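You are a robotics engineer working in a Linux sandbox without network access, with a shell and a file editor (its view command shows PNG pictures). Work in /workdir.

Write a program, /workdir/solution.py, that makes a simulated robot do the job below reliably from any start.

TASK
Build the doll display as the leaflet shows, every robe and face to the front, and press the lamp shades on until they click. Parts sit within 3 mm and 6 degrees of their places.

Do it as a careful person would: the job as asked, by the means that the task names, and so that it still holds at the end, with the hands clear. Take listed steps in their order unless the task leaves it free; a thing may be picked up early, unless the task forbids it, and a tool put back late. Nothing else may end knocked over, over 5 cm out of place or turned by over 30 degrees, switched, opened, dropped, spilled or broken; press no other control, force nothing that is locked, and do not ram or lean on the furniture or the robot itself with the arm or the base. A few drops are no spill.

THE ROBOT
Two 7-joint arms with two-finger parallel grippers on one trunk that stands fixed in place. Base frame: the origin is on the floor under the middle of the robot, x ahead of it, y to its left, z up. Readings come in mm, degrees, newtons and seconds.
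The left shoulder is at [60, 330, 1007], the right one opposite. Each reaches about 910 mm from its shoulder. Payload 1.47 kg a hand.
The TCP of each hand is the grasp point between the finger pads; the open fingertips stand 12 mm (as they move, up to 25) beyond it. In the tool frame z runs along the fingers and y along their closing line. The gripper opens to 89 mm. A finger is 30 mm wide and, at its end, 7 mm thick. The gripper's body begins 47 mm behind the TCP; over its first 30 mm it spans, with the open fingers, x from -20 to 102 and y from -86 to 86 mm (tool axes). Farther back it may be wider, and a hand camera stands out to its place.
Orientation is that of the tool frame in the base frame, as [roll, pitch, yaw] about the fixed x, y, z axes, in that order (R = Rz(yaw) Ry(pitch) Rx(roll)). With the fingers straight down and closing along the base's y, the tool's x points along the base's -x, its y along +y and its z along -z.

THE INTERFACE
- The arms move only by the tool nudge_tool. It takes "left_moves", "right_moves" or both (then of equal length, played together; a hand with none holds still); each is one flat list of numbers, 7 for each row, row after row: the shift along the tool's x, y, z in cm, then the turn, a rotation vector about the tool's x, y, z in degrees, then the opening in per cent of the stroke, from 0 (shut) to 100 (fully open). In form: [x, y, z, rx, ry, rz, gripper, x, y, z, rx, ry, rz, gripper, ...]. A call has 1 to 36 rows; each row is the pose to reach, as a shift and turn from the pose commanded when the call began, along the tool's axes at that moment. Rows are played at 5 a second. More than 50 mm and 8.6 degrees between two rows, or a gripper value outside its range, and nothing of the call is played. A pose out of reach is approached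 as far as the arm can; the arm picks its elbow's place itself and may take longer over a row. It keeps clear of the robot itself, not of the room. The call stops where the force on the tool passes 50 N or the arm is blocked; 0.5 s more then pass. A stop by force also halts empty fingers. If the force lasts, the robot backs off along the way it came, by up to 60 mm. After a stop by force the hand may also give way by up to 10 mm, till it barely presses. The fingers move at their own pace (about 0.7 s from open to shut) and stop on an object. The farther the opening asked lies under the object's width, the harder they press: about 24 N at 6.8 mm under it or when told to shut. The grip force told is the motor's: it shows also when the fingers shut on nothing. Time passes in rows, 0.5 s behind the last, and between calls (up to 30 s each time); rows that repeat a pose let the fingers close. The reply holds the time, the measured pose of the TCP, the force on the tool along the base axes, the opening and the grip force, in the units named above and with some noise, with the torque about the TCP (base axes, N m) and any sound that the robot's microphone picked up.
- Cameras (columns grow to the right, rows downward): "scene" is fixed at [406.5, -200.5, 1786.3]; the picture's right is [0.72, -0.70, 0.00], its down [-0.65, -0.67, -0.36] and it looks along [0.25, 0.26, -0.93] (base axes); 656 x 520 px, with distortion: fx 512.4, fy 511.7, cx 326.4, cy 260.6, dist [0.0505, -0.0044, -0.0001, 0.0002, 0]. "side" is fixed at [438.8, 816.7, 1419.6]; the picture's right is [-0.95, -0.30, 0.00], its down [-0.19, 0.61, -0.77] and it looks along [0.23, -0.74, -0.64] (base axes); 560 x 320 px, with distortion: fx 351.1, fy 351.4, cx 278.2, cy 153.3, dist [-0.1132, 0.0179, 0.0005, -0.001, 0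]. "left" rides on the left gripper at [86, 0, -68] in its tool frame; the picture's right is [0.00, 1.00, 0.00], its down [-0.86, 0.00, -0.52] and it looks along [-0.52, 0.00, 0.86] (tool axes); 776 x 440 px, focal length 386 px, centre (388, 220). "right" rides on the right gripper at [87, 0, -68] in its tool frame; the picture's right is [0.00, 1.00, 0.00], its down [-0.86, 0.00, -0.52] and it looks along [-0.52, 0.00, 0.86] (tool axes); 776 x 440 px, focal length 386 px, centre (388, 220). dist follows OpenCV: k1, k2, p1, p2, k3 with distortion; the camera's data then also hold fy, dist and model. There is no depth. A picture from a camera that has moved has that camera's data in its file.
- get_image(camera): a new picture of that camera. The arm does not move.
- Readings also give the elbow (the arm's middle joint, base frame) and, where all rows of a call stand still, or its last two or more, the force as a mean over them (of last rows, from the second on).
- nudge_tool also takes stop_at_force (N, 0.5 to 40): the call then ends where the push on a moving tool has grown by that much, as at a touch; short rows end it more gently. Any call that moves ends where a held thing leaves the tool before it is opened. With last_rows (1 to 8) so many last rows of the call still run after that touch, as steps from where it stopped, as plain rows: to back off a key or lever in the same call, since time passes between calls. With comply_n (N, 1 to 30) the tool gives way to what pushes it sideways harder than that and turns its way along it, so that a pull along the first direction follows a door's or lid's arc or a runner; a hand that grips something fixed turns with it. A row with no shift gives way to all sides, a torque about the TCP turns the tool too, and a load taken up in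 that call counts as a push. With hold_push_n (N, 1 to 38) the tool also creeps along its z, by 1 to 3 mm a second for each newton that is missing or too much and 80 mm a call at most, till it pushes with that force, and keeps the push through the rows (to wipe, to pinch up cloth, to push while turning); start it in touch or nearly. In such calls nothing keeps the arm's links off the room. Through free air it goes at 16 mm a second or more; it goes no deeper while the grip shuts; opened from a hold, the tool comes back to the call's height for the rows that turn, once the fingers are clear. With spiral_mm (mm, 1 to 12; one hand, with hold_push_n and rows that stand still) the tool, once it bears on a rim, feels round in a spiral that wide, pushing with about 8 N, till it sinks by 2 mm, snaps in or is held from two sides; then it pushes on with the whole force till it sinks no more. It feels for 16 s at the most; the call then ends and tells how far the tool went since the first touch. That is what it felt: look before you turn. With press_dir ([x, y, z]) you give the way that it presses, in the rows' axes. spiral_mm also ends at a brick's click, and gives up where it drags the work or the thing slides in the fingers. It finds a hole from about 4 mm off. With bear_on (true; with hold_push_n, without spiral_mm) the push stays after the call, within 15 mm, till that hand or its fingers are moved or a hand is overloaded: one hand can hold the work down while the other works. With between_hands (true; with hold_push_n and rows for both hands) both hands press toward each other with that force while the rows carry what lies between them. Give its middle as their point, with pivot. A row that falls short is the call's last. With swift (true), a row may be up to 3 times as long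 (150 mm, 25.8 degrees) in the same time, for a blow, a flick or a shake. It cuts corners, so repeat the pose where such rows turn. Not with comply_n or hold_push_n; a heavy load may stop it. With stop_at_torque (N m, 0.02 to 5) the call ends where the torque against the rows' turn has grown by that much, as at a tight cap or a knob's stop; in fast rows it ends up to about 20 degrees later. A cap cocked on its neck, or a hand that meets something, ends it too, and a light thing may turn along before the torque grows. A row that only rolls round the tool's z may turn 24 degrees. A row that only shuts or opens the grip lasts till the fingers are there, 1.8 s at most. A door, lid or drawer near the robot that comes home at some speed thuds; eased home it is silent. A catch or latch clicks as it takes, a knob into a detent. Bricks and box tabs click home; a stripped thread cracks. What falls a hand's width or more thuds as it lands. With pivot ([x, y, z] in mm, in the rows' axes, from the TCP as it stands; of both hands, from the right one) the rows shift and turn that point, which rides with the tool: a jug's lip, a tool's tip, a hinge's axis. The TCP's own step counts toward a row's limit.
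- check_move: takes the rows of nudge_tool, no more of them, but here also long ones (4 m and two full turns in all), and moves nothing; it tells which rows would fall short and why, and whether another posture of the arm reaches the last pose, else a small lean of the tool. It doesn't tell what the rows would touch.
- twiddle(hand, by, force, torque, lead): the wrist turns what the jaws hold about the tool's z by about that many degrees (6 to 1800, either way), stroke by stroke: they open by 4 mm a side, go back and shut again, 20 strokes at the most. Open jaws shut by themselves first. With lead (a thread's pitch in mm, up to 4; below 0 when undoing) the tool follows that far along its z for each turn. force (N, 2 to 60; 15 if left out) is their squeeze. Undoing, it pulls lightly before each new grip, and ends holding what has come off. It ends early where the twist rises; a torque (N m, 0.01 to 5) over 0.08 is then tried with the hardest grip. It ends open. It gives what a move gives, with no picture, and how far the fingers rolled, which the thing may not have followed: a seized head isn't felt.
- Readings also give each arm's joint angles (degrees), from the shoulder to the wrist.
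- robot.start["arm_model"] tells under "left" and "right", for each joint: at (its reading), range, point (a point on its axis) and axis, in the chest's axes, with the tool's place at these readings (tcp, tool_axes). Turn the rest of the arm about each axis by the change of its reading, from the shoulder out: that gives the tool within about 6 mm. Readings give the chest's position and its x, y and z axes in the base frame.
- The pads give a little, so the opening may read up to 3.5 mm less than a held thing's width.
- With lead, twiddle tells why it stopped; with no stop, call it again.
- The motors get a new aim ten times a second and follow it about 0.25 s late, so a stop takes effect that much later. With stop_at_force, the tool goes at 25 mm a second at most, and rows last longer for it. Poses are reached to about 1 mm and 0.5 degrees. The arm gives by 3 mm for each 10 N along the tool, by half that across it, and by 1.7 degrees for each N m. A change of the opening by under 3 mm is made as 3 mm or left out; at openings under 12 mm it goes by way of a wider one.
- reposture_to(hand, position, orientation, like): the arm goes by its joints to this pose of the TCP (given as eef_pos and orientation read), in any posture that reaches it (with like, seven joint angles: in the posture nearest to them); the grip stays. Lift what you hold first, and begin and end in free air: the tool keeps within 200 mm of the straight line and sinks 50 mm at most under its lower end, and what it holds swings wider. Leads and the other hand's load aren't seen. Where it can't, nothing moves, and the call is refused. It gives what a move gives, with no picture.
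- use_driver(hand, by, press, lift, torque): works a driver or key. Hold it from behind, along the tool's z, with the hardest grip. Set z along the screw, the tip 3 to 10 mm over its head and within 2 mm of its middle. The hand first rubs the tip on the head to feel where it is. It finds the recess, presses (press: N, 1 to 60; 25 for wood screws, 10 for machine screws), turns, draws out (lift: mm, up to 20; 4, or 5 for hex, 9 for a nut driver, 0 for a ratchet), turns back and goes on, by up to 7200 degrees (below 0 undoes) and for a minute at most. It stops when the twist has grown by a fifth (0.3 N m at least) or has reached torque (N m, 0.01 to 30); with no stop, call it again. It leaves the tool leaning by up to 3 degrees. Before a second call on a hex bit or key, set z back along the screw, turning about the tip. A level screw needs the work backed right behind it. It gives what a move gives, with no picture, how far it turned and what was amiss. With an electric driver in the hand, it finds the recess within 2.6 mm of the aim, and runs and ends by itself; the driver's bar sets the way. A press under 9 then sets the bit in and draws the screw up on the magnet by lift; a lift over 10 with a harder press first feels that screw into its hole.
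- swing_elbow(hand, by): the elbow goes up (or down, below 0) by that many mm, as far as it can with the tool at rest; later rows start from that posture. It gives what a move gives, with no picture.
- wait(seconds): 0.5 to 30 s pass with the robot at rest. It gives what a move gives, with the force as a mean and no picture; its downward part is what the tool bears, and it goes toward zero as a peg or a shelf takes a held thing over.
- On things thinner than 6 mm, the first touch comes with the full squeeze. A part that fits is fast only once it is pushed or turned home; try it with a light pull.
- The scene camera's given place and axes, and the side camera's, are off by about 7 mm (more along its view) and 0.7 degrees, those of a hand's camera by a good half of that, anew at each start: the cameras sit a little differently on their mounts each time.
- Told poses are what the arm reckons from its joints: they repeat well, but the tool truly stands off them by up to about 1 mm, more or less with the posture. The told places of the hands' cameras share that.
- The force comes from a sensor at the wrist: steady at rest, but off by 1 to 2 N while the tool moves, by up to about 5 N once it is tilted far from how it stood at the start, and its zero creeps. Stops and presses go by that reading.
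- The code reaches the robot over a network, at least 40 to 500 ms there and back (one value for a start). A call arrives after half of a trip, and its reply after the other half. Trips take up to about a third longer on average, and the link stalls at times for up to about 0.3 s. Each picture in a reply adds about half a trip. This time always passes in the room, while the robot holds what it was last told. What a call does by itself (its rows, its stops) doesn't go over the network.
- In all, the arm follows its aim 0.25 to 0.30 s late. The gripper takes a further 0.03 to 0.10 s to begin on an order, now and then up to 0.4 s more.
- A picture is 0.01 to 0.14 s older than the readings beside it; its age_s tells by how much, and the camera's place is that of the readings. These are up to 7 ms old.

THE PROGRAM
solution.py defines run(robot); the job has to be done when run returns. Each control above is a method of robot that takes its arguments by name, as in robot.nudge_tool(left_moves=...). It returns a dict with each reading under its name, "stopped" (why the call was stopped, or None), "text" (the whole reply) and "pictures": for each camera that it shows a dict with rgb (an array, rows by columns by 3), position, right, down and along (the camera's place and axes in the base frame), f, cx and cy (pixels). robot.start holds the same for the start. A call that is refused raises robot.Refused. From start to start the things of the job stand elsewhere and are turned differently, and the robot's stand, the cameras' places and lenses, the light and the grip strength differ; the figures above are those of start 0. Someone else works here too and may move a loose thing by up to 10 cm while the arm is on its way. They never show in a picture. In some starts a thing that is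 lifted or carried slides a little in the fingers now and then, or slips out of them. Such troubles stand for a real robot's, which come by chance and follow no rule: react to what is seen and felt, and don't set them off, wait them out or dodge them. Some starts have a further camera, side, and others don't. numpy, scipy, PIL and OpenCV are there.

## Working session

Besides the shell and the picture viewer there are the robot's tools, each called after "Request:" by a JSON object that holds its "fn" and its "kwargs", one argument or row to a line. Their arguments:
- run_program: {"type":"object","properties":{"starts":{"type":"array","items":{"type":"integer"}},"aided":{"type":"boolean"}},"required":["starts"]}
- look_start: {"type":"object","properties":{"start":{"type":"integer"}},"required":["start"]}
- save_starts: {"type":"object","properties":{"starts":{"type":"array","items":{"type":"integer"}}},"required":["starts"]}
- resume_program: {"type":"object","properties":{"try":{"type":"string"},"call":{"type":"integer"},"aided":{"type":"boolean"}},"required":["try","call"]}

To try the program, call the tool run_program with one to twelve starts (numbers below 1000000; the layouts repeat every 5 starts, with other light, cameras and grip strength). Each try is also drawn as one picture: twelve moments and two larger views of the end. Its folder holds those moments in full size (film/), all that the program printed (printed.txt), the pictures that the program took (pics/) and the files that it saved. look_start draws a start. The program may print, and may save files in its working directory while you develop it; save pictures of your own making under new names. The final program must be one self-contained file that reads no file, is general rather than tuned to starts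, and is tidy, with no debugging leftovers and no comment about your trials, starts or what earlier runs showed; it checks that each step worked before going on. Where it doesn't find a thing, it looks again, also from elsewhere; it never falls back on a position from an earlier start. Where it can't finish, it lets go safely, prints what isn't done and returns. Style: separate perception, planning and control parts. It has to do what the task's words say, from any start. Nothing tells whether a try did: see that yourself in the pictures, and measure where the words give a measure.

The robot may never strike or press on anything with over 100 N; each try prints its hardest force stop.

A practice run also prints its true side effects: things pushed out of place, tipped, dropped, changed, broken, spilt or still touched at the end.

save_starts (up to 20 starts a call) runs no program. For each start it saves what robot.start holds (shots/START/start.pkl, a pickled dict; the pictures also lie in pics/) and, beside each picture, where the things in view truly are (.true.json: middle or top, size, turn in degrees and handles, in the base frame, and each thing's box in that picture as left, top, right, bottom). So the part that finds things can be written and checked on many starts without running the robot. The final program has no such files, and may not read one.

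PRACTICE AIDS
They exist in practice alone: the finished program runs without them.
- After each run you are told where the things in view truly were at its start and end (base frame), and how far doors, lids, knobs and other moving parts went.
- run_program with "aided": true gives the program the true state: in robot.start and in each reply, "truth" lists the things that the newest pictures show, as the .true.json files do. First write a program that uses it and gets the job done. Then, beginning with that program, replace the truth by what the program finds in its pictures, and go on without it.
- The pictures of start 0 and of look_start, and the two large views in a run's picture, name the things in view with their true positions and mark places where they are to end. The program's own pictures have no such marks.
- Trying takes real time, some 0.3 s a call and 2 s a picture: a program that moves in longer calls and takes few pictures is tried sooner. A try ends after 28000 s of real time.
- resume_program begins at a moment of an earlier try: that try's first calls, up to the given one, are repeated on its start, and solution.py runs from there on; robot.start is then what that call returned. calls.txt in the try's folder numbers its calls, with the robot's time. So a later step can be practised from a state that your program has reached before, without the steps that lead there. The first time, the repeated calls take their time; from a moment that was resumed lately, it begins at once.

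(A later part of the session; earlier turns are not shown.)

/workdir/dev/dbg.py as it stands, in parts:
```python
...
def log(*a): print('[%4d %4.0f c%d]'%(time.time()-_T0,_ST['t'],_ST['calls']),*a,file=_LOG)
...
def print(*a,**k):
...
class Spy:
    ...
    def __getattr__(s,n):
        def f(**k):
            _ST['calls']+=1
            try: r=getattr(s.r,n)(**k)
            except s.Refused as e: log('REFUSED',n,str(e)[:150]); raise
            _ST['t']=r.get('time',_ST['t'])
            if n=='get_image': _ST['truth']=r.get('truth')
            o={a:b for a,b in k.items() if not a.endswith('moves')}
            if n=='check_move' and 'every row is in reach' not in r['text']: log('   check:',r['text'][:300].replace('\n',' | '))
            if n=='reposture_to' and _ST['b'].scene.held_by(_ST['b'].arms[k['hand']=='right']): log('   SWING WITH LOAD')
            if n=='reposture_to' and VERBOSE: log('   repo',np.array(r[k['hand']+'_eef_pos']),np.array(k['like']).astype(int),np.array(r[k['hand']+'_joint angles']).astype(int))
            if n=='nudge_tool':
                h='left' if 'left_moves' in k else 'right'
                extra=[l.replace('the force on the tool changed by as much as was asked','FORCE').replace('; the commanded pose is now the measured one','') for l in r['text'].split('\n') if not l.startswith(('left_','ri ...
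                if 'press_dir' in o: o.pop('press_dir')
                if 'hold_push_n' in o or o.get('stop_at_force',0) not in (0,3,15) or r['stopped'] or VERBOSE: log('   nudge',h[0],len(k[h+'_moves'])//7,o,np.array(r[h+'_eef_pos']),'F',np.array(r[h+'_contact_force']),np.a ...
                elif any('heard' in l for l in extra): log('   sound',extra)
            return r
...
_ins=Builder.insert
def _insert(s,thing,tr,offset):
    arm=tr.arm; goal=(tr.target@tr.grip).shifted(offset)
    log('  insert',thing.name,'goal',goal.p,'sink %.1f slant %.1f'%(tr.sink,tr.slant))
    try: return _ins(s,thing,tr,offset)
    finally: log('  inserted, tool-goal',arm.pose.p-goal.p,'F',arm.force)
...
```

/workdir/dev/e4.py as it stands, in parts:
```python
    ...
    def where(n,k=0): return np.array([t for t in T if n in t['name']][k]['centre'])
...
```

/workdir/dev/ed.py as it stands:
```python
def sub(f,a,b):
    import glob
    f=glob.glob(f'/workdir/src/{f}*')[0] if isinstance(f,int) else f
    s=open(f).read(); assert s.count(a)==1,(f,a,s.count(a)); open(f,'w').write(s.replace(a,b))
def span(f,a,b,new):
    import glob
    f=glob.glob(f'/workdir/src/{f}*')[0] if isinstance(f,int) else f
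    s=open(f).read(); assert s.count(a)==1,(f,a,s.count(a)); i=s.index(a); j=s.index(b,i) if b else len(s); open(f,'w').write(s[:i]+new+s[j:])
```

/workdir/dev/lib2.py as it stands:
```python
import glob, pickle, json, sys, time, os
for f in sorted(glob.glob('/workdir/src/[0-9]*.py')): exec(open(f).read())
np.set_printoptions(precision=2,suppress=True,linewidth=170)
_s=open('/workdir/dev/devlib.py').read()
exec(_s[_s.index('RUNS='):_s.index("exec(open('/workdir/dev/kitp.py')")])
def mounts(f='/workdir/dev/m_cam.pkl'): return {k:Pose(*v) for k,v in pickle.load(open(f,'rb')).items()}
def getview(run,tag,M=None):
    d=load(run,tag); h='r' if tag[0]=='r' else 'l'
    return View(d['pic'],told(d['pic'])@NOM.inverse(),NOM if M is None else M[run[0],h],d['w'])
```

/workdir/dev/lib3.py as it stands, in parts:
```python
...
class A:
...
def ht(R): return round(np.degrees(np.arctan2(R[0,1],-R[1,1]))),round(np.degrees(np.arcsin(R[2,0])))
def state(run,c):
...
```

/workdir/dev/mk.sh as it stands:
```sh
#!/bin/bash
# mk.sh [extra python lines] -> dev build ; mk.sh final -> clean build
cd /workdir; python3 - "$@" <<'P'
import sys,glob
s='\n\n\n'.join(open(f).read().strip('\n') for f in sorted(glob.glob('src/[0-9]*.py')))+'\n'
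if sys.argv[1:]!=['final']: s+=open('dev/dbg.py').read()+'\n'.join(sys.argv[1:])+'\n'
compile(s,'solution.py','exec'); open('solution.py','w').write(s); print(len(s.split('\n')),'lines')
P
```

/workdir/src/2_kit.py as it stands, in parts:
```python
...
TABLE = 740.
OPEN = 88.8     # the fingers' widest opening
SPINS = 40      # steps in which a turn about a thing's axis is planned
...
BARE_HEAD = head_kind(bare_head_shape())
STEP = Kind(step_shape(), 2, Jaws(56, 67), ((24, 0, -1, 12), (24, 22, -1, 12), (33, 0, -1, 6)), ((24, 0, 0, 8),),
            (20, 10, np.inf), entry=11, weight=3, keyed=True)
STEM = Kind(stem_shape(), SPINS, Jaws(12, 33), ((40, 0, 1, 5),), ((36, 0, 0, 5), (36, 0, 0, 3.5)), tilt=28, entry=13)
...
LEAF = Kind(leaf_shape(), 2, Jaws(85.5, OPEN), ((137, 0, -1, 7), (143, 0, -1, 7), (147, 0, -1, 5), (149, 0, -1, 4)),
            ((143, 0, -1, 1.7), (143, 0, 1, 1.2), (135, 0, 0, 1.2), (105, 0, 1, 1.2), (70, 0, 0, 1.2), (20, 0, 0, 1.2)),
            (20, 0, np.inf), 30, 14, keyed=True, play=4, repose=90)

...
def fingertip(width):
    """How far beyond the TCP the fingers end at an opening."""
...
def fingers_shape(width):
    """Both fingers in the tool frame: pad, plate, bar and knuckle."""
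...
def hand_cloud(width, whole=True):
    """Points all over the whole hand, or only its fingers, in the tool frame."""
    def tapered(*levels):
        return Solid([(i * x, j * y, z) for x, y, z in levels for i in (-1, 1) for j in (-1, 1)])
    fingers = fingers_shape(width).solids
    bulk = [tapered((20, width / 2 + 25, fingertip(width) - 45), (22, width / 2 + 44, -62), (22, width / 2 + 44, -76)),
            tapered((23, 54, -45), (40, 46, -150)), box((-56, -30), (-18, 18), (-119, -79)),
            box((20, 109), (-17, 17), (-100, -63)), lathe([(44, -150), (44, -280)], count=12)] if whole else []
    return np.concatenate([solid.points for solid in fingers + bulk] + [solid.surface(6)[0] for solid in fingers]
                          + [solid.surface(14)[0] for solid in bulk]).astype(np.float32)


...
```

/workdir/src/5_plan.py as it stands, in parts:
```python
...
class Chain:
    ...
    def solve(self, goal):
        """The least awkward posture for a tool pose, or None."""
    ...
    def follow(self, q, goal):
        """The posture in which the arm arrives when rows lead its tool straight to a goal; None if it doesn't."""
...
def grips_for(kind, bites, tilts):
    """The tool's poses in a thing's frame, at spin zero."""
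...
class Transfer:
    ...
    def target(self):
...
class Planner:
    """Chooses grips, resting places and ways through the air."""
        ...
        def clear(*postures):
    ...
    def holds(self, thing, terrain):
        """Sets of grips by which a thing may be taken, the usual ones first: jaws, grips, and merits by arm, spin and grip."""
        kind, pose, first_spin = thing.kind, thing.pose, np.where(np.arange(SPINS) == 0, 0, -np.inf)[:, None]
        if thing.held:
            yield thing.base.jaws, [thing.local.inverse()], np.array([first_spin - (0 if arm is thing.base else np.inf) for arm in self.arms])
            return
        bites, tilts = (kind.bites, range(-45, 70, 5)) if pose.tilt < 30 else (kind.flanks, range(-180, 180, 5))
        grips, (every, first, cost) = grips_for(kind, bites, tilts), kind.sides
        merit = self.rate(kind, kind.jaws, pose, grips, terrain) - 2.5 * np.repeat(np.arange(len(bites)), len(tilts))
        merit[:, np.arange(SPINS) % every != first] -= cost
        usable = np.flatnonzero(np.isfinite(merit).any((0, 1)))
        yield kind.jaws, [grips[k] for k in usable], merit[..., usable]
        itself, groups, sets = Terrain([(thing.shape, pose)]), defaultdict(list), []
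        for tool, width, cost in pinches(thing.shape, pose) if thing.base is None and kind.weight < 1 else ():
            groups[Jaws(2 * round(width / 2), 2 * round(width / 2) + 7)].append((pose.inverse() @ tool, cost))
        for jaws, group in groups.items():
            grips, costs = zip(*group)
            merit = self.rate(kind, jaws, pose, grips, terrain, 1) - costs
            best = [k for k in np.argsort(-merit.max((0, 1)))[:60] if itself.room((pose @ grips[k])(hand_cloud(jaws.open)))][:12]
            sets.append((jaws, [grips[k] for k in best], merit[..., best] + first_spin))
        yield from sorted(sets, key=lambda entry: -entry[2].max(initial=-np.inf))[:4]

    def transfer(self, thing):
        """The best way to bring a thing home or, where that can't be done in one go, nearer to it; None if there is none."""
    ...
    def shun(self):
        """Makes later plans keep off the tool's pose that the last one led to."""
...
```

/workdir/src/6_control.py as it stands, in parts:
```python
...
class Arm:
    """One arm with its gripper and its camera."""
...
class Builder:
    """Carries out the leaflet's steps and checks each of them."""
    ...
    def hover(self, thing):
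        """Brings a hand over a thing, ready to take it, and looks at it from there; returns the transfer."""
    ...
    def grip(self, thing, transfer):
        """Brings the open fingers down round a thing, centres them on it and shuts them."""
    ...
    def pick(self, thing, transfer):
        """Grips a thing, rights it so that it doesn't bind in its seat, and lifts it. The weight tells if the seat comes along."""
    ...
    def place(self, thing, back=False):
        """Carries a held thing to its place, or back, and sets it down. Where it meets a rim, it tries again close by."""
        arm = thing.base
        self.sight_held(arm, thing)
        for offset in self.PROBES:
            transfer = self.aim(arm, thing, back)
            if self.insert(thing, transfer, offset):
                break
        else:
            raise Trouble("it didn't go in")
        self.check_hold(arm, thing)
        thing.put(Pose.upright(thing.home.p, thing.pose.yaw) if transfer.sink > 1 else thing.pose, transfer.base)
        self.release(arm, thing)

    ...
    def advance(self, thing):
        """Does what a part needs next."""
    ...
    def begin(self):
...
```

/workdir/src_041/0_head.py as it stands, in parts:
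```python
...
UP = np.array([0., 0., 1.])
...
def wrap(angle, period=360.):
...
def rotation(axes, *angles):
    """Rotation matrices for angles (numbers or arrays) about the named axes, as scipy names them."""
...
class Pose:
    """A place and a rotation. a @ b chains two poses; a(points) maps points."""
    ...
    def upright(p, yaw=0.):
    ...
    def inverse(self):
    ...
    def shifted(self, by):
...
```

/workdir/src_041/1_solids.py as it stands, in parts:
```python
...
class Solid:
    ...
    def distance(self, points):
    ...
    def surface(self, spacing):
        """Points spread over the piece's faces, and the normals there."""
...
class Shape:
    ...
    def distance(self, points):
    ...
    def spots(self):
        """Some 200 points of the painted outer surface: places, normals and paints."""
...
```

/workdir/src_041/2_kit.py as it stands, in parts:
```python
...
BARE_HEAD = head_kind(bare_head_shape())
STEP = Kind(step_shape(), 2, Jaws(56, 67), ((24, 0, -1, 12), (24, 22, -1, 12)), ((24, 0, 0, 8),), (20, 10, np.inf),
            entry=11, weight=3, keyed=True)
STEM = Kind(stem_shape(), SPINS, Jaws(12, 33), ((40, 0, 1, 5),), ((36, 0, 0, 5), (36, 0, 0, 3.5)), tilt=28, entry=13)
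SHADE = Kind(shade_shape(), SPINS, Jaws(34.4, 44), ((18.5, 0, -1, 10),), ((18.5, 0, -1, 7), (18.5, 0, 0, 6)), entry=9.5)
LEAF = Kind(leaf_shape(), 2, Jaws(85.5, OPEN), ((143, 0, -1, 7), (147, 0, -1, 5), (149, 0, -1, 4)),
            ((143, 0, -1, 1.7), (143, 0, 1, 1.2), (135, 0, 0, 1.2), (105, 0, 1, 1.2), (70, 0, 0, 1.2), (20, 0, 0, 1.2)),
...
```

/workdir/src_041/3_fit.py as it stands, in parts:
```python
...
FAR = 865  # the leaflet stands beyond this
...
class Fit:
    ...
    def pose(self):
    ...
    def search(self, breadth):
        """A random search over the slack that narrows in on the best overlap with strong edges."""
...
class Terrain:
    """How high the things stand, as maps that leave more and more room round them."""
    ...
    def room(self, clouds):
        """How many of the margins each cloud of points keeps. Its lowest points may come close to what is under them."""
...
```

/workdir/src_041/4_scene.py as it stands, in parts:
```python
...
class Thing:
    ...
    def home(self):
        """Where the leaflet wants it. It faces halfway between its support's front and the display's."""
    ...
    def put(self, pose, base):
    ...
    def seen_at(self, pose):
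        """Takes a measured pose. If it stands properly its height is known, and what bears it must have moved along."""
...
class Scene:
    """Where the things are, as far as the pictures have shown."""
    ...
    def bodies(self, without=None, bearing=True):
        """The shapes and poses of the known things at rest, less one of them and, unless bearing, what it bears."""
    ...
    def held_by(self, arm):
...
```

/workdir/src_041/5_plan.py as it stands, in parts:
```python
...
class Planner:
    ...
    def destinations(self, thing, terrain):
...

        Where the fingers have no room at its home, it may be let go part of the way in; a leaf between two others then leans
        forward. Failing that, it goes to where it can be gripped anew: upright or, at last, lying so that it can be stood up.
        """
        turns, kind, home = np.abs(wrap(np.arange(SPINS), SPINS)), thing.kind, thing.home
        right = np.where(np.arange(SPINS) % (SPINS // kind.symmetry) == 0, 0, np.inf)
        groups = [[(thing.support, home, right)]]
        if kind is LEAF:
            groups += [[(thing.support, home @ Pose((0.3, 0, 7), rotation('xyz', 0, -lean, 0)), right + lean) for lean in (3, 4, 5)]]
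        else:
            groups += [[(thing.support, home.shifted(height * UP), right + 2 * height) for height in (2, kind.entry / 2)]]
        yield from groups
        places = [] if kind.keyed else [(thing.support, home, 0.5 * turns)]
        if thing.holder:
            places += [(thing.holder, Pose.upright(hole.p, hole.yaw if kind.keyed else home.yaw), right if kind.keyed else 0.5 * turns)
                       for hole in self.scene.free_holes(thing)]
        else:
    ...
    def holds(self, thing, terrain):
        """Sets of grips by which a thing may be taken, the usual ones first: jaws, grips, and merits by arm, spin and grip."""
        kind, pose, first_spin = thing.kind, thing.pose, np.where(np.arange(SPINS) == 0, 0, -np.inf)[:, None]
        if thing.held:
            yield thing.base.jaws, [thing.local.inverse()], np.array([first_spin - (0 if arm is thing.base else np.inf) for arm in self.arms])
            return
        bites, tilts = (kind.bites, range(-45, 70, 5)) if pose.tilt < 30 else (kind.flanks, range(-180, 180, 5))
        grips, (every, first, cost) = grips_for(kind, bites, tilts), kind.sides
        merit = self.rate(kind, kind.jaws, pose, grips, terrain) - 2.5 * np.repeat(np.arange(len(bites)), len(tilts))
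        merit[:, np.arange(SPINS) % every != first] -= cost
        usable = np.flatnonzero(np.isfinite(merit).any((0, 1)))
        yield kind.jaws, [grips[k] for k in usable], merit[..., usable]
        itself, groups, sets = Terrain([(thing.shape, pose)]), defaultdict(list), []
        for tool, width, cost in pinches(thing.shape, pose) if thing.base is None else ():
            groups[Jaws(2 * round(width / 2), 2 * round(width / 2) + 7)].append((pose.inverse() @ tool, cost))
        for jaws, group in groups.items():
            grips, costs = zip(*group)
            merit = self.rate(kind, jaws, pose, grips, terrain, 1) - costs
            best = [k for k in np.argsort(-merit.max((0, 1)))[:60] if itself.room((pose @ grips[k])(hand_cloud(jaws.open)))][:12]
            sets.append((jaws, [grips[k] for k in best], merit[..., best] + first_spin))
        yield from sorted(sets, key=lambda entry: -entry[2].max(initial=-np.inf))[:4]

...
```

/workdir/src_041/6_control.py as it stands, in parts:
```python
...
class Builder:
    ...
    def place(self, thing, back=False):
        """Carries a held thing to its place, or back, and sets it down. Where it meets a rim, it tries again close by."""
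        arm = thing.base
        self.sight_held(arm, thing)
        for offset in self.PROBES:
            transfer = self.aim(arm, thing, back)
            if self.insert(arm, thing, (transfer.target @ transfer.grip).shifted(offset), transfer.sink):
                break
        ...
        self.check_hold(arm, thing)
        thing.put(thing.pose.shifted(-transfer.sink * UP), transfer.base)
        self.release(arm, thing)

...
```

```bash
cd /workdir && n=$(grep -n "===== right leaf 1" runs/043_start89/log.txt | cut -d: -f1); tail -n +$n runs/043_start89/log.txt | grep -vE "look|fit dais|find|fit .* (body|head|stem|shade|tree|block)" | cut -c17-215 | head -40
```

```text
===== right leaf 1
  plan right leaf left (92,47) (5,50) dais [808.9 -21.  753. ] 5.0 grip [  0.8   0.  152.7] [180. -50.   0.] 
  fit right leaf  [19] OK 0.98/249 d [-0.  0. -0.] [-0.   0.1 -0.1] at [723.1 364.8 746. ] [-0.   3.3 91.5] TRUE d[ 0.  -0.2] foot 746 yaw 91 tilt 3
  fit right leaf  [20] OK 0.90/272 d [-0.  -0.1  0. ] [0.  0.2 0.1] at [723.1 364.7 746. ] [ 0.   3.5 91.6] TRUE d[ 0.1 -0.4] foot 746 yaw 91 tilt 3
   fingers 0 w86.0 [723.  375.1 898.8] F [ 0.4 -0.3  0.1]
  lifted [ 0.2 -0.1 -0.2]
  fit right leaf held [21] OK 0.94/312 d [0.  0.8 0.2] [-0.  -0.2 -0. ] at [722.2 366.6 767.9] [ 0.2 -0.3 91.6] TRUE d[ 0.5 -0.1] foot 767 yaw 92 tilt 0
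  plan right leaf left (92,50) (5,50) dais [808.9 -21.  753. ] 5.0 grip [  0.9  -0.2 153.2] [-179.9  -50.     0.1] 
  fit right leaf held [22] OK 0.98/326 d [ 0.2 -0.  -0. ] [-0.  -0.1 -0. ] at [769.5 -24.4 784.5] [ 6.2 -0.2  4.8] TRUE d[-0.9 -0.1] foot 780 yaw 5 tilt 6
  plan right leaf left (5,50) (5,50) dais [807.9 -21.  753. ] 5.1 grip [  1.   -0.2 153.2] [-179.9  -49.9    0.2] 
   check: left hand would fall short: row 3 (row 3: the arm is stretched; short by 4.0 mm and 0.0 degrees; no clear posture reaches the last pose from here; it does with the tool turned by [3.0, -30.
   check: left hand would fall short: row 15 (row 15: the arm is stretched; short by 4.0 mm and 0.0 degrees; no clear posture reaches the last pose from here; it does with the tool turned by [3.0, -3
   check: left hand would fall short: row 16 (row 16: the arm is stretched; short by 7.0 mm and 0.0 degrees; no clear posture reaches the last pose from here; it does with the tool turned by [3.0, -3
   SWING WITH LOAD
   check: left hand would fall short: row 4 (row 4: the arm is stretched; short by 9.0 mm and 0.0 degrees; no clear posture reaches the last pose from here; it does with the tool turned by [3.0, -30.
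    check: left hand would fall short: row 14 (row 14: the arm is stretched; short by 4.0 mm and 0.0 degrees; no clear posture reaches the last pose from here; it does with the tool turned by [3.0, -
    check: left hand would fall short: row 17 (row 17: the arm is stretched; short by 6.0 mm and 0.0 degrees; no clear posture reaches the last pose from here; it does with the tool turned by [3.0, -
 PRINT right leaf : the hand found no way
    fingers 88.8 w88.8 [ 449.8 -400.  1080.1] F [ 0.4  0.  -0.1]
    nudge r 2 {'stop_at_force': 8} [ 449.8 -399.9 1080.1] F [ 0.4 -0.1  0. ]  w88.8 
    SWING WITH LOAD
   fit rack  [26] FAIL 1.00/15 d [-0.9  1.7  0.4] [-0.  0. -0.] at [723.4 321.4 740.4] [-0.   0.   1.6] 
   fit step  [28, 27, 26, 25] OK 0.98/361 d [-0.1  0.1 -0.1] [-0.  -0.   0.1] at [564.9  51.6 739.9] [-0.  -0.  -5.2] TRUE d[0.1 0.4] foot 740 yaw -5 tilt 0
 ===== right leaf 2
   fit right leaf held [29] OK 0.90/314 d [ 6.   4.2 10.6] [0.  0.1 0.1] at [378.2 404.3 957.9] [-0.2 30.  -0.1] TRUE d[-6.9 -4.5] foot 946 yaw 0 tilt 30
   plan right leaf left (0,20) (5,50) dais [808.  -20.1 753. ] 5.1 grip [  1.3  -4.3 153.2] [-179.9  -50.     0.1] 
   fit right leaf held [30] OK 0.84/269 d [ -9.7 -14.4   0.2] [-4.2  4.1 -0.3] at [757.1 -39.1 781.8] [1.7 4.4 4.8] TRUE d[4.8 3.9] foot 777 yaw 5 tilt 6
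   plan right leaf left (5,49) (6,53) dais [808.2 -20.7 753. ] 5.1 grip [  1.2  -2.1 153.2] [-172.8  -53.9   -5.3] 
   fit right leaf held [31] OK 0.92/299 d [-0.4 -0.9  0.9] [-0.   0.2  0.1] at [807.5 -22.  771.5] [6.  0.2 5.2] TRUE d[4.6 5.1] foot 764 yaw 5 tilt 11
   plan right leaf left (6,53) (6,53) dais [808.2 -20.7 753. ] 5.1 grip [  1.2  -1.4 153.3] [-172.7  -54.    -5.4] 
   insert right leaf goal [810.9 -38.  905.3] sink 2.6 slant 8.9
    nudge l 14 {'stop_at_force': 6} [811.3 -38.9 918.1] F [0.9 0.1 1.3]  w86.0 stopped in row 9 (left hand): FORCE; the commanded pose now lies on the row's line, as far along as the tool got
   inserted, tool-goal [-0.3 -0.2 29.3] F [ 0.6  0.4 -0.2]
   plan right leaf left (6,53) (6,53) dais [808.2 -20.7 753. ] 5.1 grip [  1.2  -1.4 153.3] [-172.7  -54.    -5.4] 
   fit right leaf held [32] OK 0.94/305 d [ 0.  -0.   0.2] [ 0.  0. -0.] at [768.1 -23.8 781.7] [6.1 0.1 4.8] TRUE d[5.1 5. ] foot 775 yaw 5 tilt 11
   plan right leaf left (5,53) (6,53) dais [808.1 -20.8 753. ] 5.1 grip [  1.1  -1.4 153.3] [-172.7  -54.1   -5.4] 
   fit right leaf held [33] OK 0.93/302 d [-0.5 -0.1  0.1] [-0.   0.2  0.1] at [807.6 -19.9 770.4] [6.2 0.  5.3] TRUE d[4.6 4.2] foot 764 yaw 5 tilt 11
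   plan right leaf left (6,53) (6,53) dais [808.1 -20.8 753. ] 5.1 grip [  1.1  -1.4 153.3] [-172.7  -54.3   -5.5] 
   insert right leaf goal [810.7 -38.  905.3] sink 2.6 slant 8.9
    nudge l 14 {'stop_at_force': 6} [810.9 -38.  917.9] F [1.2 0.1 0.8]  w86.0 stopped in row 9 (left hand): FORCE; the commanded pose now lies on the row's line, as far along as the tool got
```

```bash
cd /workdir && cp -r src src_043 && cp src_041/* src/ && python3 - <<'P'
exec(open('dev/ed.py').read())
sub(2,"((24, 0, -1, 12), (24, 22, -1, 12)), ((24, 0, 0, 8),), (20, 10, np.inf),\n            entry=11,","((24, 0, -1, 12), (24, 22, -1, 12), (33, 0, -1, 6)), ((24, 0, 0, 8),),\n            (20, 10, np.inf), entry=11,")
sub(5,"if thing.base is None else ():","if thing.base is None and kind.weight < 1 else ():")
sub('dev/dbg.py','''def _insert(s,thing,tr,offset):
    arm=tr.arm; goal=(tr.target@tr.grip).shifted(offset)
    log('  insert',thing.name,'goal',goal.p,'sink %.1f slant %.1f'%(tr.sink,tr.slant))
    try: return _ins(s,thing,tr,offset)''','''def _insert(s,arm,thing,goal,sink):
    log('  insert',thing.name,'goal',goal.p,'sink %.1f'%sink)
    try: return _ins(s,arm,thing,goal,sink)''')
P
cat > /tmp/t.py <<'P'
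exec(open('/workdir/dev/lib3.py').read())
import re
run='042_start79'
sc,arms,pl,st=state(run,328)
t=sc.things['middle leaf']; T=Terrain(sc.bodies(t))
others=[(o.shape,o.pose) for o in sc.parts if o is not t and o.done and ('leaf' in o.name or 'head' in o.name)]
pad=fingers_shape(85.5).solids[0]; padp=np.r_[pad.points,pad.surface(0.5)[0]]
def margin(g):
    q=g(padp); q=q[np.abs(q[:,0])<2.5]; return 155-q[:,2].min()
for lean,sink in ((4,7),(5,7),(5,8),(6,8),(7,9)):
  tg=t.home@Pose((0.3,0,sink),rotation('xyz',0,-lean,0)); print('lean',lean,'sink',sink)
  for tilt in (30,40,45,50,55):
    row=[]
    for near in (0,2):
      for need in (1.5,3):
        best=None
        for h in np.arange(152,128,-1):
            g=grips_for(LEAF,[(h,near,-1,5)],[tilt])[0]; cl=(tg@g)(np.concatenate([np.r_[s.points,s.surface(1.5)[0]] for s in fingers_shape(OPEN).solids]))
            d=min(o.distance(p.inverse()(cl)).min() for o,p in others)
            if d<need: break
            best='n%d c%.1f: h%d m%.0f r%d'%(near,need,h,margin(g),T.room((tg@g)(hand_cloud(OPEN))))
        row.append(best)
    print('  ',tilt,row)
P
OMP_NUM_THREADS=1 python3 /tmp/t.py
```

```text
lean 4 sink 7
   30 ['n0 c1.5: h152 m9 r3', None, 'n2 c1.5: h150 m11 r3', None]
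   40 ['n0 c1.5: h151 m10 r3', None, 'n2 c1.5: h149 m12 r3', 'n2 c3.0: h152 m9 r4']
   45 ['n0 c1.5: h151 m10 r3', None, 'n2 c1.5: h148 m13 r3', 'n2 c3.0: h152 m9 r3']
   50 ['n0 c1.5: h150 m11 r2', None, 'n2 c1.5: h147 m14 r3', 'n2 c3.0: h151 m10 r3']
   55 ['n0 c1.5: h150 m11 r2', None, 'n2 c1.5: h147 m14 r3', 'n2 c3.0: h151 m10 r3']
lean 5 sink 7
   30 ['n0 c1.5: h150 m11 r3', None, 'n2 c1.5: h149 m12 r2', 'n2 c3.0: h151 m10 r4']
   40 ['n0 c1.5: h149 m12 r3', 'n0 c3.0: h151 m10 r4', 'n2 c1.5: h147 m14 r2', 'n2 c3.0: h149 m12 r3']
   45 ['n0 c1.5: h148 m13 r3', 'n0 c3.0: h151 m10 r4', 'n2 c1.5: h146 m15 r1', 'n2 c3.0: h149 m12 r4']
   50 ['n0 c1.5: h147 m14 r3', 'n0 c3.0: h150 m11 r3', 'n2 c1.5: h145 m16 r1', 'n2 c3.0: h148 m13 r3']
   55 ['n0 c1.5: h145 m16 r2', 'n0 c3.0: h150 m11 r3', 'n2 c1.5: h143 m18 r2', 'n2 c3.0: h146 m15 r2']
lean 5 sink 8
   30 ['n0 c1.5: h149 m12 r3', 'n0 c3.0: h152 m9 r4', 'n2 c1.5: h148 m13 r2', 'n2 c3.0: h150 m11 r4']
   40 ['n0 c1.5: h148 m13 r3', 'n0 c3.0: h151 m10 r4', 'n2 c1.5: h146 m15 r2', 'n2 c3.0: h148 m13 r3']
   45 ['n0 c1.5: h147 m14 r3', 'n0 c3.0: h150 m11 r4', 'n2 c1.5: h145 m16 r1', 'n2 c3.0: h148 m13 r4']
   50 ['n0 c1.5: h146 m15 r3', 'n0 c3.0: h149 m12 r3', 'n2 c1.5: h144 m17 r1', 'n2 c3.0: h147 m14 r3']
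   55 ['n0 c1.5: h145 m16 r3', 'n0 c3.0: h149 m12 r3', 'n2 c1.5: h142 m19 r2', 'n2 c3.0: h146 m15 r3']
lean 6 sink 8
   30 ['n0 c1.5: h148 m13 r2', 'n0 c3.0: h150 m11 r4', 'n2 c1.5: h146 m15 r2', 'n2 c3.0: h149 m12 r3']
   40 ['n0 c1.5: h145 m16 r1', 'n0 c3.0: h148 m13 r3', 'n2 c1.5: h144 m17 r3', 'n2 c3.0: h146 m15 r3']
   45 ['n0 c1.5: h144 m17 r2', 'n0 c3.0: h147 m14 r3', 'n2 c1.5: h142 m19 r2', 'n2 c3.0: h145 m16 r3']
   50 ['n0 c1.5: h143 m18 r2', 'n0 c3.0: h146 m15 r3', 'n2 c1.5: h141 m20 r2', 'n2 c3.0: h143 m18 r3']
   55 ['n0 c1.5: h141 m20 r2', 'n0 c3.0: h145 m16 r3', 'n2 c1.5: h138 m23 r2', 'n2 c3.0: h142 m19 r3']
lean 7 sink 9
   30 ['n0 c1.5: h145 m16 r2', 'n0 c3.0: h147 m14 r3', 'n2 c1.5: h143 m18 r2', 'n2 c3.0: h146 m15 r3']
   40 ['n0 c1.5: h142 m19 r2', 'n0 c3.0: h145 m16 r3', 'n2 c1.5: h140 m21 r2', 'n2 c3.0: h143 m18 r3']
   45 ['n0 c1.5: h141 m20 r2', 'n0 c3.0: h143 m18 r3', 'n2 c1.5: h139 m22 r2', 'n2 c3.0: h141 m20 r3']
   50 ['n0 c1.5: h138 m23 r2', 'n0 c3.0: h142 m19 r3', 'n2 c1.5: h137 m24 r1', 'n2 c3.0: h141 m20 r3']
   55 ['n0 c1.5: h137 m24 r1', 'n0 c3.0: h142 m19 r3', 'n2 c1.5: h140 m21 r2', 'n2 c3.0: h143 m18 r4']
```

```bash
cd /workdir && cat > dev/exp_lean.py <<'P'
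def leantest(b):
    b.begin(); t=b.scene.things['right leaf']; t.seat=(68,0,6); arm=b.arms[0]
    for lean,sink in [(4,7),(6,8),(6,8),(7,9),(7,9),(6,7),(8,10),(5,8),(7,8),(6,9)]:
        Planner.destinations=lambda s,th,T:[[(th.support,th.home@Pose((0.3,0,sink),rotation('xyz',0,-lean,0)),np.where(np.arange(SPINS)%20==0,0,np.inf))]]
        try:
            tr=b.hover(t); b.pick(t,tr); b.place(t)
        except Trouble as e: log('trouble',e)
        T=_ST['truth']; T=T.get('things') if isinstance(T,dict) else T
        L=min((x for x in T if 'leaf' in x['name']),key=lambda x:np.linalg.norm(np.array(x['centre'])-t.home(77*UP)))
        print('RESULT',lean,sink,'foot',L['foot_top_z'][0],'tilt',L['tilt'],'dx %.1f'%(L['centre'][0]-t.home.p[0]),'| est',t.pose.p[2].round(1),round(t.pose.tilt,1))
        if t.held: break
        if L['foot_top_z'][0]>747:
            t.put(t.home@Pose((0,0,L['foot_top_z'][0]-746),rotation('xyz',0,-L['tilt'],0))@Pose.upright((0,0,0),180*(abs(wrap(t.pose.yaw-t.home.yaw))>90)),t.support)
P
dev/mk.sh "$(cat dev/exp_lean.py)" "MAIN=leantest"
```

```text
2151 lines
```

Request:
{"fn": "run_program", "kwargs": {
  "starts": [87,90],
  "aided": true
}}

```text
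start 87: the program ran to its end; ended at 326 s after 275 calls; force stops 0; side effects: none; picture: runs/044_start87/film.png
truly, at the start (base frame, mm): black dais middle [735.0, 65.0, 755.0], turned -91.0 degrees; red step middle [598.0, 92.0, 765.0], turned -91.0 degrees; gold screen leaf middle [724.0, 360.0, 823.0], turned -1.0 degrees; gold screen leaf middle [723.0, 315.0, 823.0], turned -1.0 degrees; gold screen leaf middle [723.0, 262.0, 823.0], turned -1.0 degrees; blue doll body middle [816.0, -135.0, 763.0], turned -77.0 degrees; tall-hatted doll head middle [697.0, -220.0, 779.0], turned -95.0 degrees; purple doll body middle [555.0, -256.0, 763.0], turned -88.0 degrees; crowned doll head middle [695.0, -164.0, 773.0], turned -77.0 degrees; pink doll body middle [812.0, -273.0, 760.0], turned -70.0 degrees; bare doll head middle [750.0, -247.0, 771.0], turned -104.0 degrees; yellow doll body middle [560.0, -112.0, 760.0], turned -123.0 degrees; bare doll head middle [747.0, -135.0, 771.0], turned -68.0 degrees; green doll body middle [634.0, -318.0, 760.0], turned -95.0 degrees; bare doll head middle [748.0, -191.0, 771.0], turned -86.0 degrees; black lamp stem middle [538.0, 328.0, 785.0], turned -81.0 degrees
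truly, at the end (base frame, mm): black dais middle [735.0, 65.0, 755.0], turned -91.0 degrees; red step middle [598.0, 92.0, 765.0], turned -91.0 degrees; gold screen leaf middle [724.0, 360.0, 823.0], turned -1.0 degrees; gold screen leaf middle [723.0, 315.0, 823.0], turned -1.0 degrees; gold screen leaf middle [805.0, 63.0, 824.0], turned 89.0 degrees; blue doll body middle [816.0, -135.0, 763.0], turned -77.0 degrees; tall-hatted doll head middle [697.0, -220.0, 779.0], turned -95.0 degrees; purple doll body middle [555.0, -256.0, 763.0], turned -88.0 degrees; crowned doll head middle [695.0, -164.0, 773.0], turned -77.0 degrees; pink doll body middle [812.0, -273.0, 760.0], turned -70.0 degrees; bare doll head middle [750.0, -247.0, 771.0], turned -104.0 degrees; yellow doll body middle [560.0, -112.0, 760.0], turned -123.0 degrees; bare doll head middle [747.0, -135.0, 771.0], turned -68.0 degrees; green doll body middle [634.0, -318.0, 760.0], turned -95.0 degrees; bare doll head middle [748.0, -191.0, 771.0], turned -86.0 degrees; black lamp stem middle [538.0, 328.0, 785.0], turned -81.0 degrees
RESULT 4 7 foot 746.0 tilt 3 dx -4.4 | est 746.0 2.7
RESULT 6 8 foot 746.0 tilt 0 dx 0.1 | est 746.0 0.3
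RESULT 6 8 foot 746.0 tilt 2 dx 1.6 | est 746.0 1.3
RESULT 7 9 foot 746.0 tilt 3 dx 3.9 | est 746.0 3.4
RESULT 7 9 foot 746.0 tilt 3 dx -4.3 | est 746.0 3.0
RESULT 6 7 foot 746.0 tilt 0 dx -0.5 | est 746.0 0.0
RESULT 8 10 foot 753.0 tilt 8 dx -9.5 | est 746.1 8.1
RESULT 5 8 foot 746.0 tilt 3 dx -4.4 | est 746.0 3.1
RESULT 7 8 foot 746.0 tilt 3 dx -4.3 | est 746.0 2.6
RESULT 6 9 foot 746.0 tilt 2 dx 1.7 | est 746.0 1.5

start 90: the program ran to its end; ended at 342 s after 277 calls; force stops 0; side effects: none; picture: runs/044_start90/film.png
truly, at the start (base frame, mm): black dais middle [715.0, 64.0, 755.0], turned -92.0 degrees; red step middle [560.0, 69.0, 765.0], turned -80.0 degrees; gold screen leaf middle [724.0, 365.0, 823.0], turned -2.0 degrees; gold screen leaf middle [723.0, 320.0, 823.0], turned -2.0 degrees; gold screen leaf middle [722.0, 267.0, 823.0], turned -2.0 degrees; blue doll body middle [823.0, -136.0, 763.0], turned -93.0 degrees; tall-hatted doll head middle [694.0, -215.0, 779.0], turned -94.0 degrees; purple doll body middle [571.0, -243.0, 763.0], turned -109.0 degrees; crowned doll head middle [690.0, -159.0, 773.0], turned -76.0 degrees; pink doll body middle [827.0, -226.0, 760.0], turned -59.0 degrees; bare doll head middle [747.0, -240.0, 771.0], turned -103.0 degrees; yellow doll body middle [557.0, -154.0, 760.0], turned -117.0 degrees; bare doll head middle [741.0, -128.0, 771.0], turned -67.0 degrees; green doll body middle [551.0, -315.0, 760.0], turned -94.0 degrees; bare doll head middle [744.0, -184.0, 771.0], turned -85.0 degrees; black lamp stem middle [594.0, 355.0, 785.0], turned -90.0 degrees
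truly, at the end (base frame, mm): black dais middle [715.0, 64.0, 755.0], turned -92.0 degrees; red step middle [560.0, 69.0, 765.0], turned -80.0 degrees; gold screen leaf middle [724.0, 365.0, 823.0], turned -2.0 degrees; gold screen leaf middle [723.0, 320.0, 823.0], turned -2.0 degrees; gold screen leaf middle [779.0, 61.0, 823.0], turned 88.0 degrees; blue doll body middle [823.0, -136.0, 763.0], turned -93.0 degrees; tall-hatted doll head middle [694.0, -215.0, 779.0], turned -94.0 degrees; purple doll body middle [571.0, -243.0, 763.0], turned -109.0 degrees; crowned doll head middle [690.0, -159.0, 773.0], turned -76.0 degrees; pink doll body middle [827.0, -226.0, 760.0], turned -59.0 degrees; bare doll head middle [747.0, -240.0, 771.0], turned -103.0 degrees; yellow doll body middle [557.0, -154.0, 760.0], turned -117.0 degrees; bare doll head middle [741.0, -128.0, 771.0], turned -67.0 degrees; green doll body middle [551.0, -315.0, 760.0], turned -94.0 degrees; bare doll head middle [744.0, -184.0, 771.0], turned -85.0 degrees; black lamp stem middle [594.0, 355.0, 785.0], turned -90.0 degrees
RESULT 4 7 foot 746.0 tilt 3 dx -3.4 | est 746.0 2.8
RESULT 6 8 foot 746.0 tilt 2 dx 1.4 | est 746.0 1.2
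RESULT 6 8 foot 746.0 tilt 0 dx -0.4 | est 746.0 0.4
RESULT 7 9 foot 746.0 tilt 1 dx 1.7 | est 746.0 1.3
RESULT 7 9 foot 746.0 tilt 2 dx -3.5 | est 746.0 1.9
RESULT 6 7 foot 746.0 tilt 0 dx -0.0 | est 746.0 0.3
RESULT 8 10 foot 746.0 tilt 2 dx 2.1 | est 745.8 7.9
RESULT 5 8 foot 746.0 tilt 3 dx 3.6 | est 746.0 2.7
RESULT 7 8 foot 746.0 tilt 0 dx -0.6 | est 746.0 0.4
RESULT 6 9 foot 746.0 tilt 3 dx -4.3 | est 746.0 3.3
```

```bash
cd /workdir && python3 - <<'P'
exec(open('dev/ed.py').read())
sub(2,"((143, 0, -1, 7), (147, 0, -1, 5), (149, 0, -1, 4)),","((143, 0, -1, 7), (142, 2, -1, 5), (146, 2, -1, 5), (149, 0, -1, 4)),")
sub(5,"home @ Pose((0.3, 0, 7), rotation('xyz', 0, -lean, 0)), right + lean) for lean in (3, 4, 5)]]","home @ Pose((0.3, 0, 8), rotation('xyz', 0, -lean, 0)), right + lean / 2) for lean in (5, 6, 7)]]")
sub(6,"thing.put(thing.pose.shifted(-transfer.sink * UP), transfer.base)","thing.put(Pose.upright(thing.home.p, thing.pose.yaw) if transfer.sink > 1 else thing.pose, transfer.base)")
P
cat > /tmp/t.py <<'P'
exec(open('/workdir/dev/lib3.py').read())
import re
pad=fingers_shape(85.5).solids[0]; padp=np.r_[pad.points,pad.surface(0.5)[0]]
def margin(g):
    q=g(padp); q=q[np.abs(q[:,0])<2.5]; return 155-q[:,2].min()
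for run in ['042_start%d'%k for k in range(77,87)]:
    c=[int(re.search(r' c(\d+)\]',l).group(1)) for l in open('/workdir/runs/%s/log.txt'%run) if '===== middle leaf 1' in l][0]
    sc,arms,pl,st=state(run,c); t=sc.things['middle leaf']
    others=[(o.shape,o.pose) for o in sc.parts if o is not t and o.done and ('leaf' in o.name or 'head' in o.name)]
    tr=pl.transfer(t); T=Terrain(sc.bodies(t)); g=tr.target@tr.grip
    cl=g(np.concatenate([np.r_[s.points,s.surface(1.5)[0]] for s in fingers_shape(OPEN).solids]))
    print(run[-2:],tr.arm.hand,ht((t.pose@tr.grip).R),ht(g.R),tr.grip.p.round(1),'lean %.0f'%tr.target.tilt,'room',T.room(g(hand_cloud(OPEN))),'margin %.0f'%margin(tr.grip),np.array([o.distance(p.inverse()(cl)).min() for o,p in others]).round(1))
P
OMP_NUM_THREADS=1 python3 /tmp/t.py
```

```text
77 left (90, 27) (-1, 37) [  2.9   0.  157.6] lean 7 room 3 margin 15 [ 7.  11.8  4.3  3.3]
78 left (77, 27) (-3, 37) [  2.9   0.  157.6] lean 7 room 3 margin 15 [ 7.1 11.8  4.3  2.7]
79 left (-89, 33) (5, 37) [ -2.9   0.  157.6] lean 7 room 3 margin 15 [ 7.1 11.8  2.7  2.8]
80 left (89, 27) (-2, 37) [  4.1   0.  151.9] lean 7 room 1 margin 20 [ 5.7  6.9 -1.3  0.2]
81 left (-86, 33) (2, 37) [ -2.9   0.  157.6] lean 7 room 3 margin 15 [ 7.1 11.8  2.7  2.7]
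82 left (89, 27) (-1, 37) [  2.9   0.  157.6] lean 7 room 3 margin 15 [ 7.  11.8  3.5  2.7]
83 left (77, 42) (-2, 52) [ -0.3   0.  154.5] lean 7 room 3 margin 19 [3.9 7.6 2.9 3.1]
84 left (-89, 28) (5, 32) [ -3.8   0.  157.1] lean 7 room 2 margin 15 [ 7.4 11.9  1.5  3.4]
85 left (88, 32) (-2, 42) [  3.3   0.  152.2] lean 7 room 1 margin 21 [ 5.4  7.2 -0.8 -0. ]
86 left (-86, 33) (2, 37) [ -2.9   0.  157.6] lean 7 room 3 margin 15 [ 7.1 11.8  2.9  3.4]
```

```bash
cd /workdir && python3 - <<'P'
exec(open('dev/ed.py').read())
sub(2,"((143, 0, -1, 7), (142, 2, -1, 5), (146, 2, -1, 5), (149, 0, -1, 4)),","((143, 0, -1, 7), (142, 2, -1, 5), (144, 2, -1, 5), (147, 2, -1, 5)),")
sub(2,'''    return np.concatenate([solid.points for solid in fingers + bulk] + [solid.surface(6)[0] for solid in fingers]
                          + [solid.surface(14)[0] for solid in bulk]).astype(np.float32)
''','''    ends = [(x, side * (width / 2 + y), fingertip(width)) for x in range(-12, 13, 2) for side in (-1, 1) for y in (1.8, 6.9)]
    return np.concatenate([ends] + [solid.points for solid in fingers + bulk] + [solid.surface(6)[0] for solid in fingers]
                          + [solid.surface(14)[0] for solid in bulk]).astype(np.float32)
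''')
P
OMP_NUM_THREADS=1 python3 /tmp/t.py
```

```text
77 left (90, 37) (-1, 47) [  0.8   0.  154.3] lean 7 room 2 margin 19 [4.5 7.7 4.1 2.6]
78 left (77, 47) (-3, 57) [ -1.4   0.  154.6] lean 7 room 3 margin 19 [2.9 7.6 6.1 4.2]
79 left (-89, 38) (5, 42) [ -1.8   0.  154. ] lean 7 room 1 margin 19 [4.9 7.8 1.3 1.3]
80 left (89, 32) (-2, 42) [  1.8   0.  154. ] lean 7 room 1 margin 19 [4.9 7.8 1.2 2.9]
81 left (-86, 38) (2, 42) [ -1.8   0.  154. ] lean 7 room 1 margin 19 [4.9 7.8 1.1 0.8]
82 left (89, 32) (-1, 42) [  1.8   0.  154. ] lean 7 room 1 margin 19 [4.9 7.8 1.9 1. ]
83 left (77, 42) (-2, 52) [ -0.3   0.  154.5] lean 7 room 2 margin 19 [3.9 7.6 2.9 3.1]
84 left (-89, 43) (5, 47) [ -0.8   0.  156.3] lean 7 room 2 margin 17 [5.2 9.7 3.1 5. ]
85 left (88, 37) (-2, 47) [  0.8   0.  154.3] lean 7 room 1 margin 19 [4.5 7.7 1.9 2.6]
86 left (-86, 53) (2, 57) [  1.4  -0.  154.6] lean 7 room 3 margin 19 [3.  7.6 4.3 4.7]
```

```bash
cd /workdir && python3 - <<'P'
exec(open('dev/ed.py').read())
sub(2,"(20, 0, np.inf), 30, 14,","(20, 0, np.inf), 40, 14,")
sub(2,"(142, 2, -1, 5), (144, 2, -1, 5), (147, 2, -1, 5)),","(143, 2, -1, 5), (146, 2, -1, 5)),")
P
OMP_NUM_THREADS=1 python3 /tmp/t.py
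```

```text
77 left (90, 42) (-1, 52) [ -0.3   0.  155.5] lean 7 room 3 margin 18 [4.2 8.6 5.9 4.2]
78 left (77, 42) (-3, 52) [ -0.3   0.  155.5] lean 7 room 3 margin 18 [4.3 8.6 5.6 3.5]
79 left (-89, 43) (5, 47) [ -0.8   0.  158.3] lean 7 room 3 margin 15 [ 6.4 11.7  4.4  4.8]
80 left (89, 47) (-2, 57) [ -1.4   0.  155.6] lean 7 room 3 margin 18 [3.8 8.6 4.3 6.6]
81 left (-86, 53) (2, 57) [  1.4  -0.  155.6] lean 7 room 3 margin 18 [3.8 8.6 4.3 4.2]
82 left (89, 47) (-1, 57) [ -1.4   0.  155.6] lean 7 room 3 margin 18 [3.8 8.6 5.3 4.2]
83 left (77, 47) (-2, 57) [ -1.4   0.  155.6] lean 7 room 3 margin 18 [3.8 8.6 4.2 4.2]
84 left (-89, 48) (5, 52) [  0.3  -0.  155.5] lean 7 room 2 margin 18 [4.3 8.6 3.2 5.7]
85 left (88, 42) (-2, 52) [ -0.3   0.  155.5] lean 7 room 2 margin 18 [4.3 8.6 3.2 4.2]
86 left (-86, 43) (2, 47) [ -0.8   0.  155.3] lean 7 room 2 margin 18 [4.8 8.7 3.  3.2]
```

```bash
cd /workdir && cat > /tmp/t.py <<'P'
exec(open('/workdir/dev/lib3.py').read())
import re
D={}
for run in ['042_start%d'%k for k in range(77,82)]:
    c=[int(re.search(r' c(\d+)\]',l).group(1)) for l in open('/workdir/runs/%s/log.txt'%run) if '===== step 1' in l][0]
    sc,arms,pl,st=state(run,c)
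    for n,t in sc.things.items():
        if t.base is None: D.setdefault(n,[]).append((*t.pose.p[:2],wrap(t.pose.yaw,360/max(t.kind.symmetry,2 if t.kind.holes else 1))))
    D.setdefault('shoulders',[]).append((*arms[0].chain.points[0][:2],arms[0].chain.points[0][2]))
for n,v in D.items(): print('%-12s'%n,' '.join('(%d %d %d)'%x for x in v))
P
OMP_NUM_THREADS=1 python3 /tmp/t.py
```

```text
dais         (734 65 -1) (725 58 -2) (731 63 4) (714 63 -2) (728 48 2)
rack         (723 311 0) (744 316 -12) (723 320 1) (722 316 -1) (705 305 4)
head block   (721 -191 1) (724 -209 0) (719 -191 0) (717 -185 3) (718 -213 3)
stem block   (542 300 8) (551 313 6) (603 332 -7) (593 326 0) (558 254 -19)
step         (598 92 0) (589 74 0) (563 51 -5) (559 68 10) (563 40 -7)
blue body    (815 -134 11) (835 -154 -12) (831 -149 4) (823 -135 -3) (822 -154 18)
purple body  (554 -255 0) (593 -248 -3) (601 -228 -9) (570 -242 -20) (613 -244 -30)
left shade   (771 -377 -2) (679 -380 0) (810 -333 3) (768 -352 -3) (762 -362 4)
right shade  (704 -332 4) (793 -382 -2) (713 -372 -2) (678 -352 -1) (819 -375 -4)
pink body    (811 -273 20) (832 -250 18) (816 -224 21) (827 -226 31) (813 -264 12)
yellow body  (559 -112 -33) (563 -107 -21) (606 -136 -11) (556 -153 -28) (558 -162 -27)
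green body   (633 -317 -6) (601 -358 -1) (634 -333 15) (550 -314 -4) (624 -326 -7)
green tree   (633 324 0) (713 483 -2) (731 486 -16) (695 457 15) (722 449 -32)
pink tree    (563 452 -27) (568 423 18) (561 467 33) (625 456 8) (595 386 -18)
shoulders    (59 329 1007) (59 330 1006) (60 329 1006) (59 330 1007) (59 330 1006)
```

```bash
cd /workdir && cat > dev/u7.py <<'P'
# synthetic layouts through the control code, with a kinematic stand-in for the robot
exec(open('/workdir/dev/lib3.py').read())
import re
D={}
for run in ['042_start%d'%k for k in range(77,82)]:
    c=[int(re.search(r' c(\d+)\]',l).group(1)) for l in open('/workdir/runs/%s/log.txt'%run) if '===== step 1' in l][0]
    sc,arms,pl,st=state(run,c)
    for n,t in sc.things.items():
        if t.base is None: D.setdefault(n,[]).append((*t.pose.p[:2],wrap(t.pose.yaw,360/max(min(t.kind.symmetry,4),2 if t.kind.holes else 1))))
class Fake:
    start=st; Refused=RuntimeError
LOG=[]
def chase(arm,poses):
    q=arm.joints
    for p in poses:
        q2=arm.chain.follow(q,p)
        if q2 is None: return None
        q=q2
    return q
def move(arm,*goals,**k):
    if goals:
        q=chase(arm,goals)
        if q is None: LOG.append('SHORT'); q=arm.joints
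        arm.joints=q; arm.pose=arm.commanded=goals[-1]
        if k.get('stop_at_force')==6 and k.get('pace')==1.2 and not SINK[0]: arm.pose=arm.commanded=goals[-1].shifted(12*UP)
    arm.width=max(arm.opening,arm.jaws.shut) if arm.jaws else arm.opening; arm.snapped|='hold_push_n' in k
    return dict(stopped=None)
def swing_to(arm,goal,q):
    q=arm.chain.follow(q,goal) if arm.chain.follow(q,goal) is not None else arm.chain.solve(goal)
    if q is None: return False
    if B.scene.held_by(arm): LOG.append('swing')
    arm.joints=q; arm.pose=arm.commanded=goal; return True
SINK=[0]; _i=Builder.insert
def insert(s,arm,thing,goal,sink): SINK[0]=sink>=1; return _i(s,arm,thing,goal,sink)
Builder.insert=insert
Arm.move=move; Arm.swing_to=swing_to; Arm.can_follow=lambda a,poses:chase(a,poses) is not None
class V: riders=[]
Arm.look=lambda a:V(); Scene.in_sight=lambda *a:False; Scene.respin=lambda *a:None; Scene.track_held=lambda *a:True
def track(s,t,v,*a,**k): t.seen_at(t.pose); return True
Scene.track=track
seed=int(sys.argv[1]); W=float(sys.argv[3])
for k in range(seed,seed+int(sys.argv[2])):
    rng=np.random.default_rng(k); B=Builder(Fake); sc=B.scene; mirror=len(sys.argv)>4
    for n,v in D.items():
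        v=np.array(v); t=sc.things[n]; m,s=v.mean(0),v.std(0,ddof=1)*W
        for j in range(500):
            x,y,a=m+s*(1+j/200)*rng.uniform(-1.8,1.8,3)
            if mirror: y,a=-y,-a
            P=Pose.upright((x,y,TABLE),a); t.local=None; pts=P(np.r_[t.shape.points,t.shape.spots[0]]); pts[:,2]=TABLE+8
            if pts[:,0].min()>500 and pts[:,0].max()<FAR+5 and all(o.shape.distance(o.pose.inverse()(pts)).min()>22 for o in sc.things.values() if o.known and o.base is None): break
        t.put(P,None); t.seated=True
    out=[]; t0=time.time(); lay={n:np.r_[t.pose.p[:2],t.pose.yaw].astype(int) for n,t in sc.things.items() if t.base is None}
    for t in sc.parts:
        LOG.clear(); n=0
        while not t.done and n<4:
            n+=1; B.attempts[t]+=1
            try: B.advance(t)
            except Trouble as e:
                LOG.append(str(e)); B.planner.shun()
        if n>1 or LOG: out.append('%s%s x%d %s%s'%(t.name,lay.get(t.name,lay.get(getattr(t.holder,'name',0))),n,sorted(set(LOG)),'' if t.done else ' FAILED'))
        if not t.done: t.put(t.home,t.support); t.seated=t.clicked=True
    print(k,'dais',lay['dais'],out,'%ds'%(time.time()-t0),flush=True)
P
export OMP_NUM_THREADS=1; (timeout 560 python3 dev/u7.py 0 6 1.2 > /tmp/a.txt 2>&1 &) ; timeout 560 python3 dev/u7.py 100 6 1.2 m > /tmp/b.txt 2>&1; sleep 5; cut -c1-400 /tmp/a.txt /tmp/b.txt
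```

```text
0 dais [731  52  -6] [] 15s
1 dais [727  73  -4] [] 14s
2 dais [718  53   4] [] 14s
3 dais [713  51   4] [] 14s
4 dais [741  60   7] [] 15s
5 dais [737  69   0] [] 14s
100 dais [738 -62   2] ['step[567 -55  11] x4 [] FAILED'] 19s
101 dais [741 -55  -4] [] 14s
102 dais [715 -62  -4] [] 14s
103 dais [720 -51   4] [] 15s
104 dais [738 -65   3] ["left stem[ 604 -313    0] x1 ['swing']"] 15s
105 dais [731 -74   5] [] 15s
```

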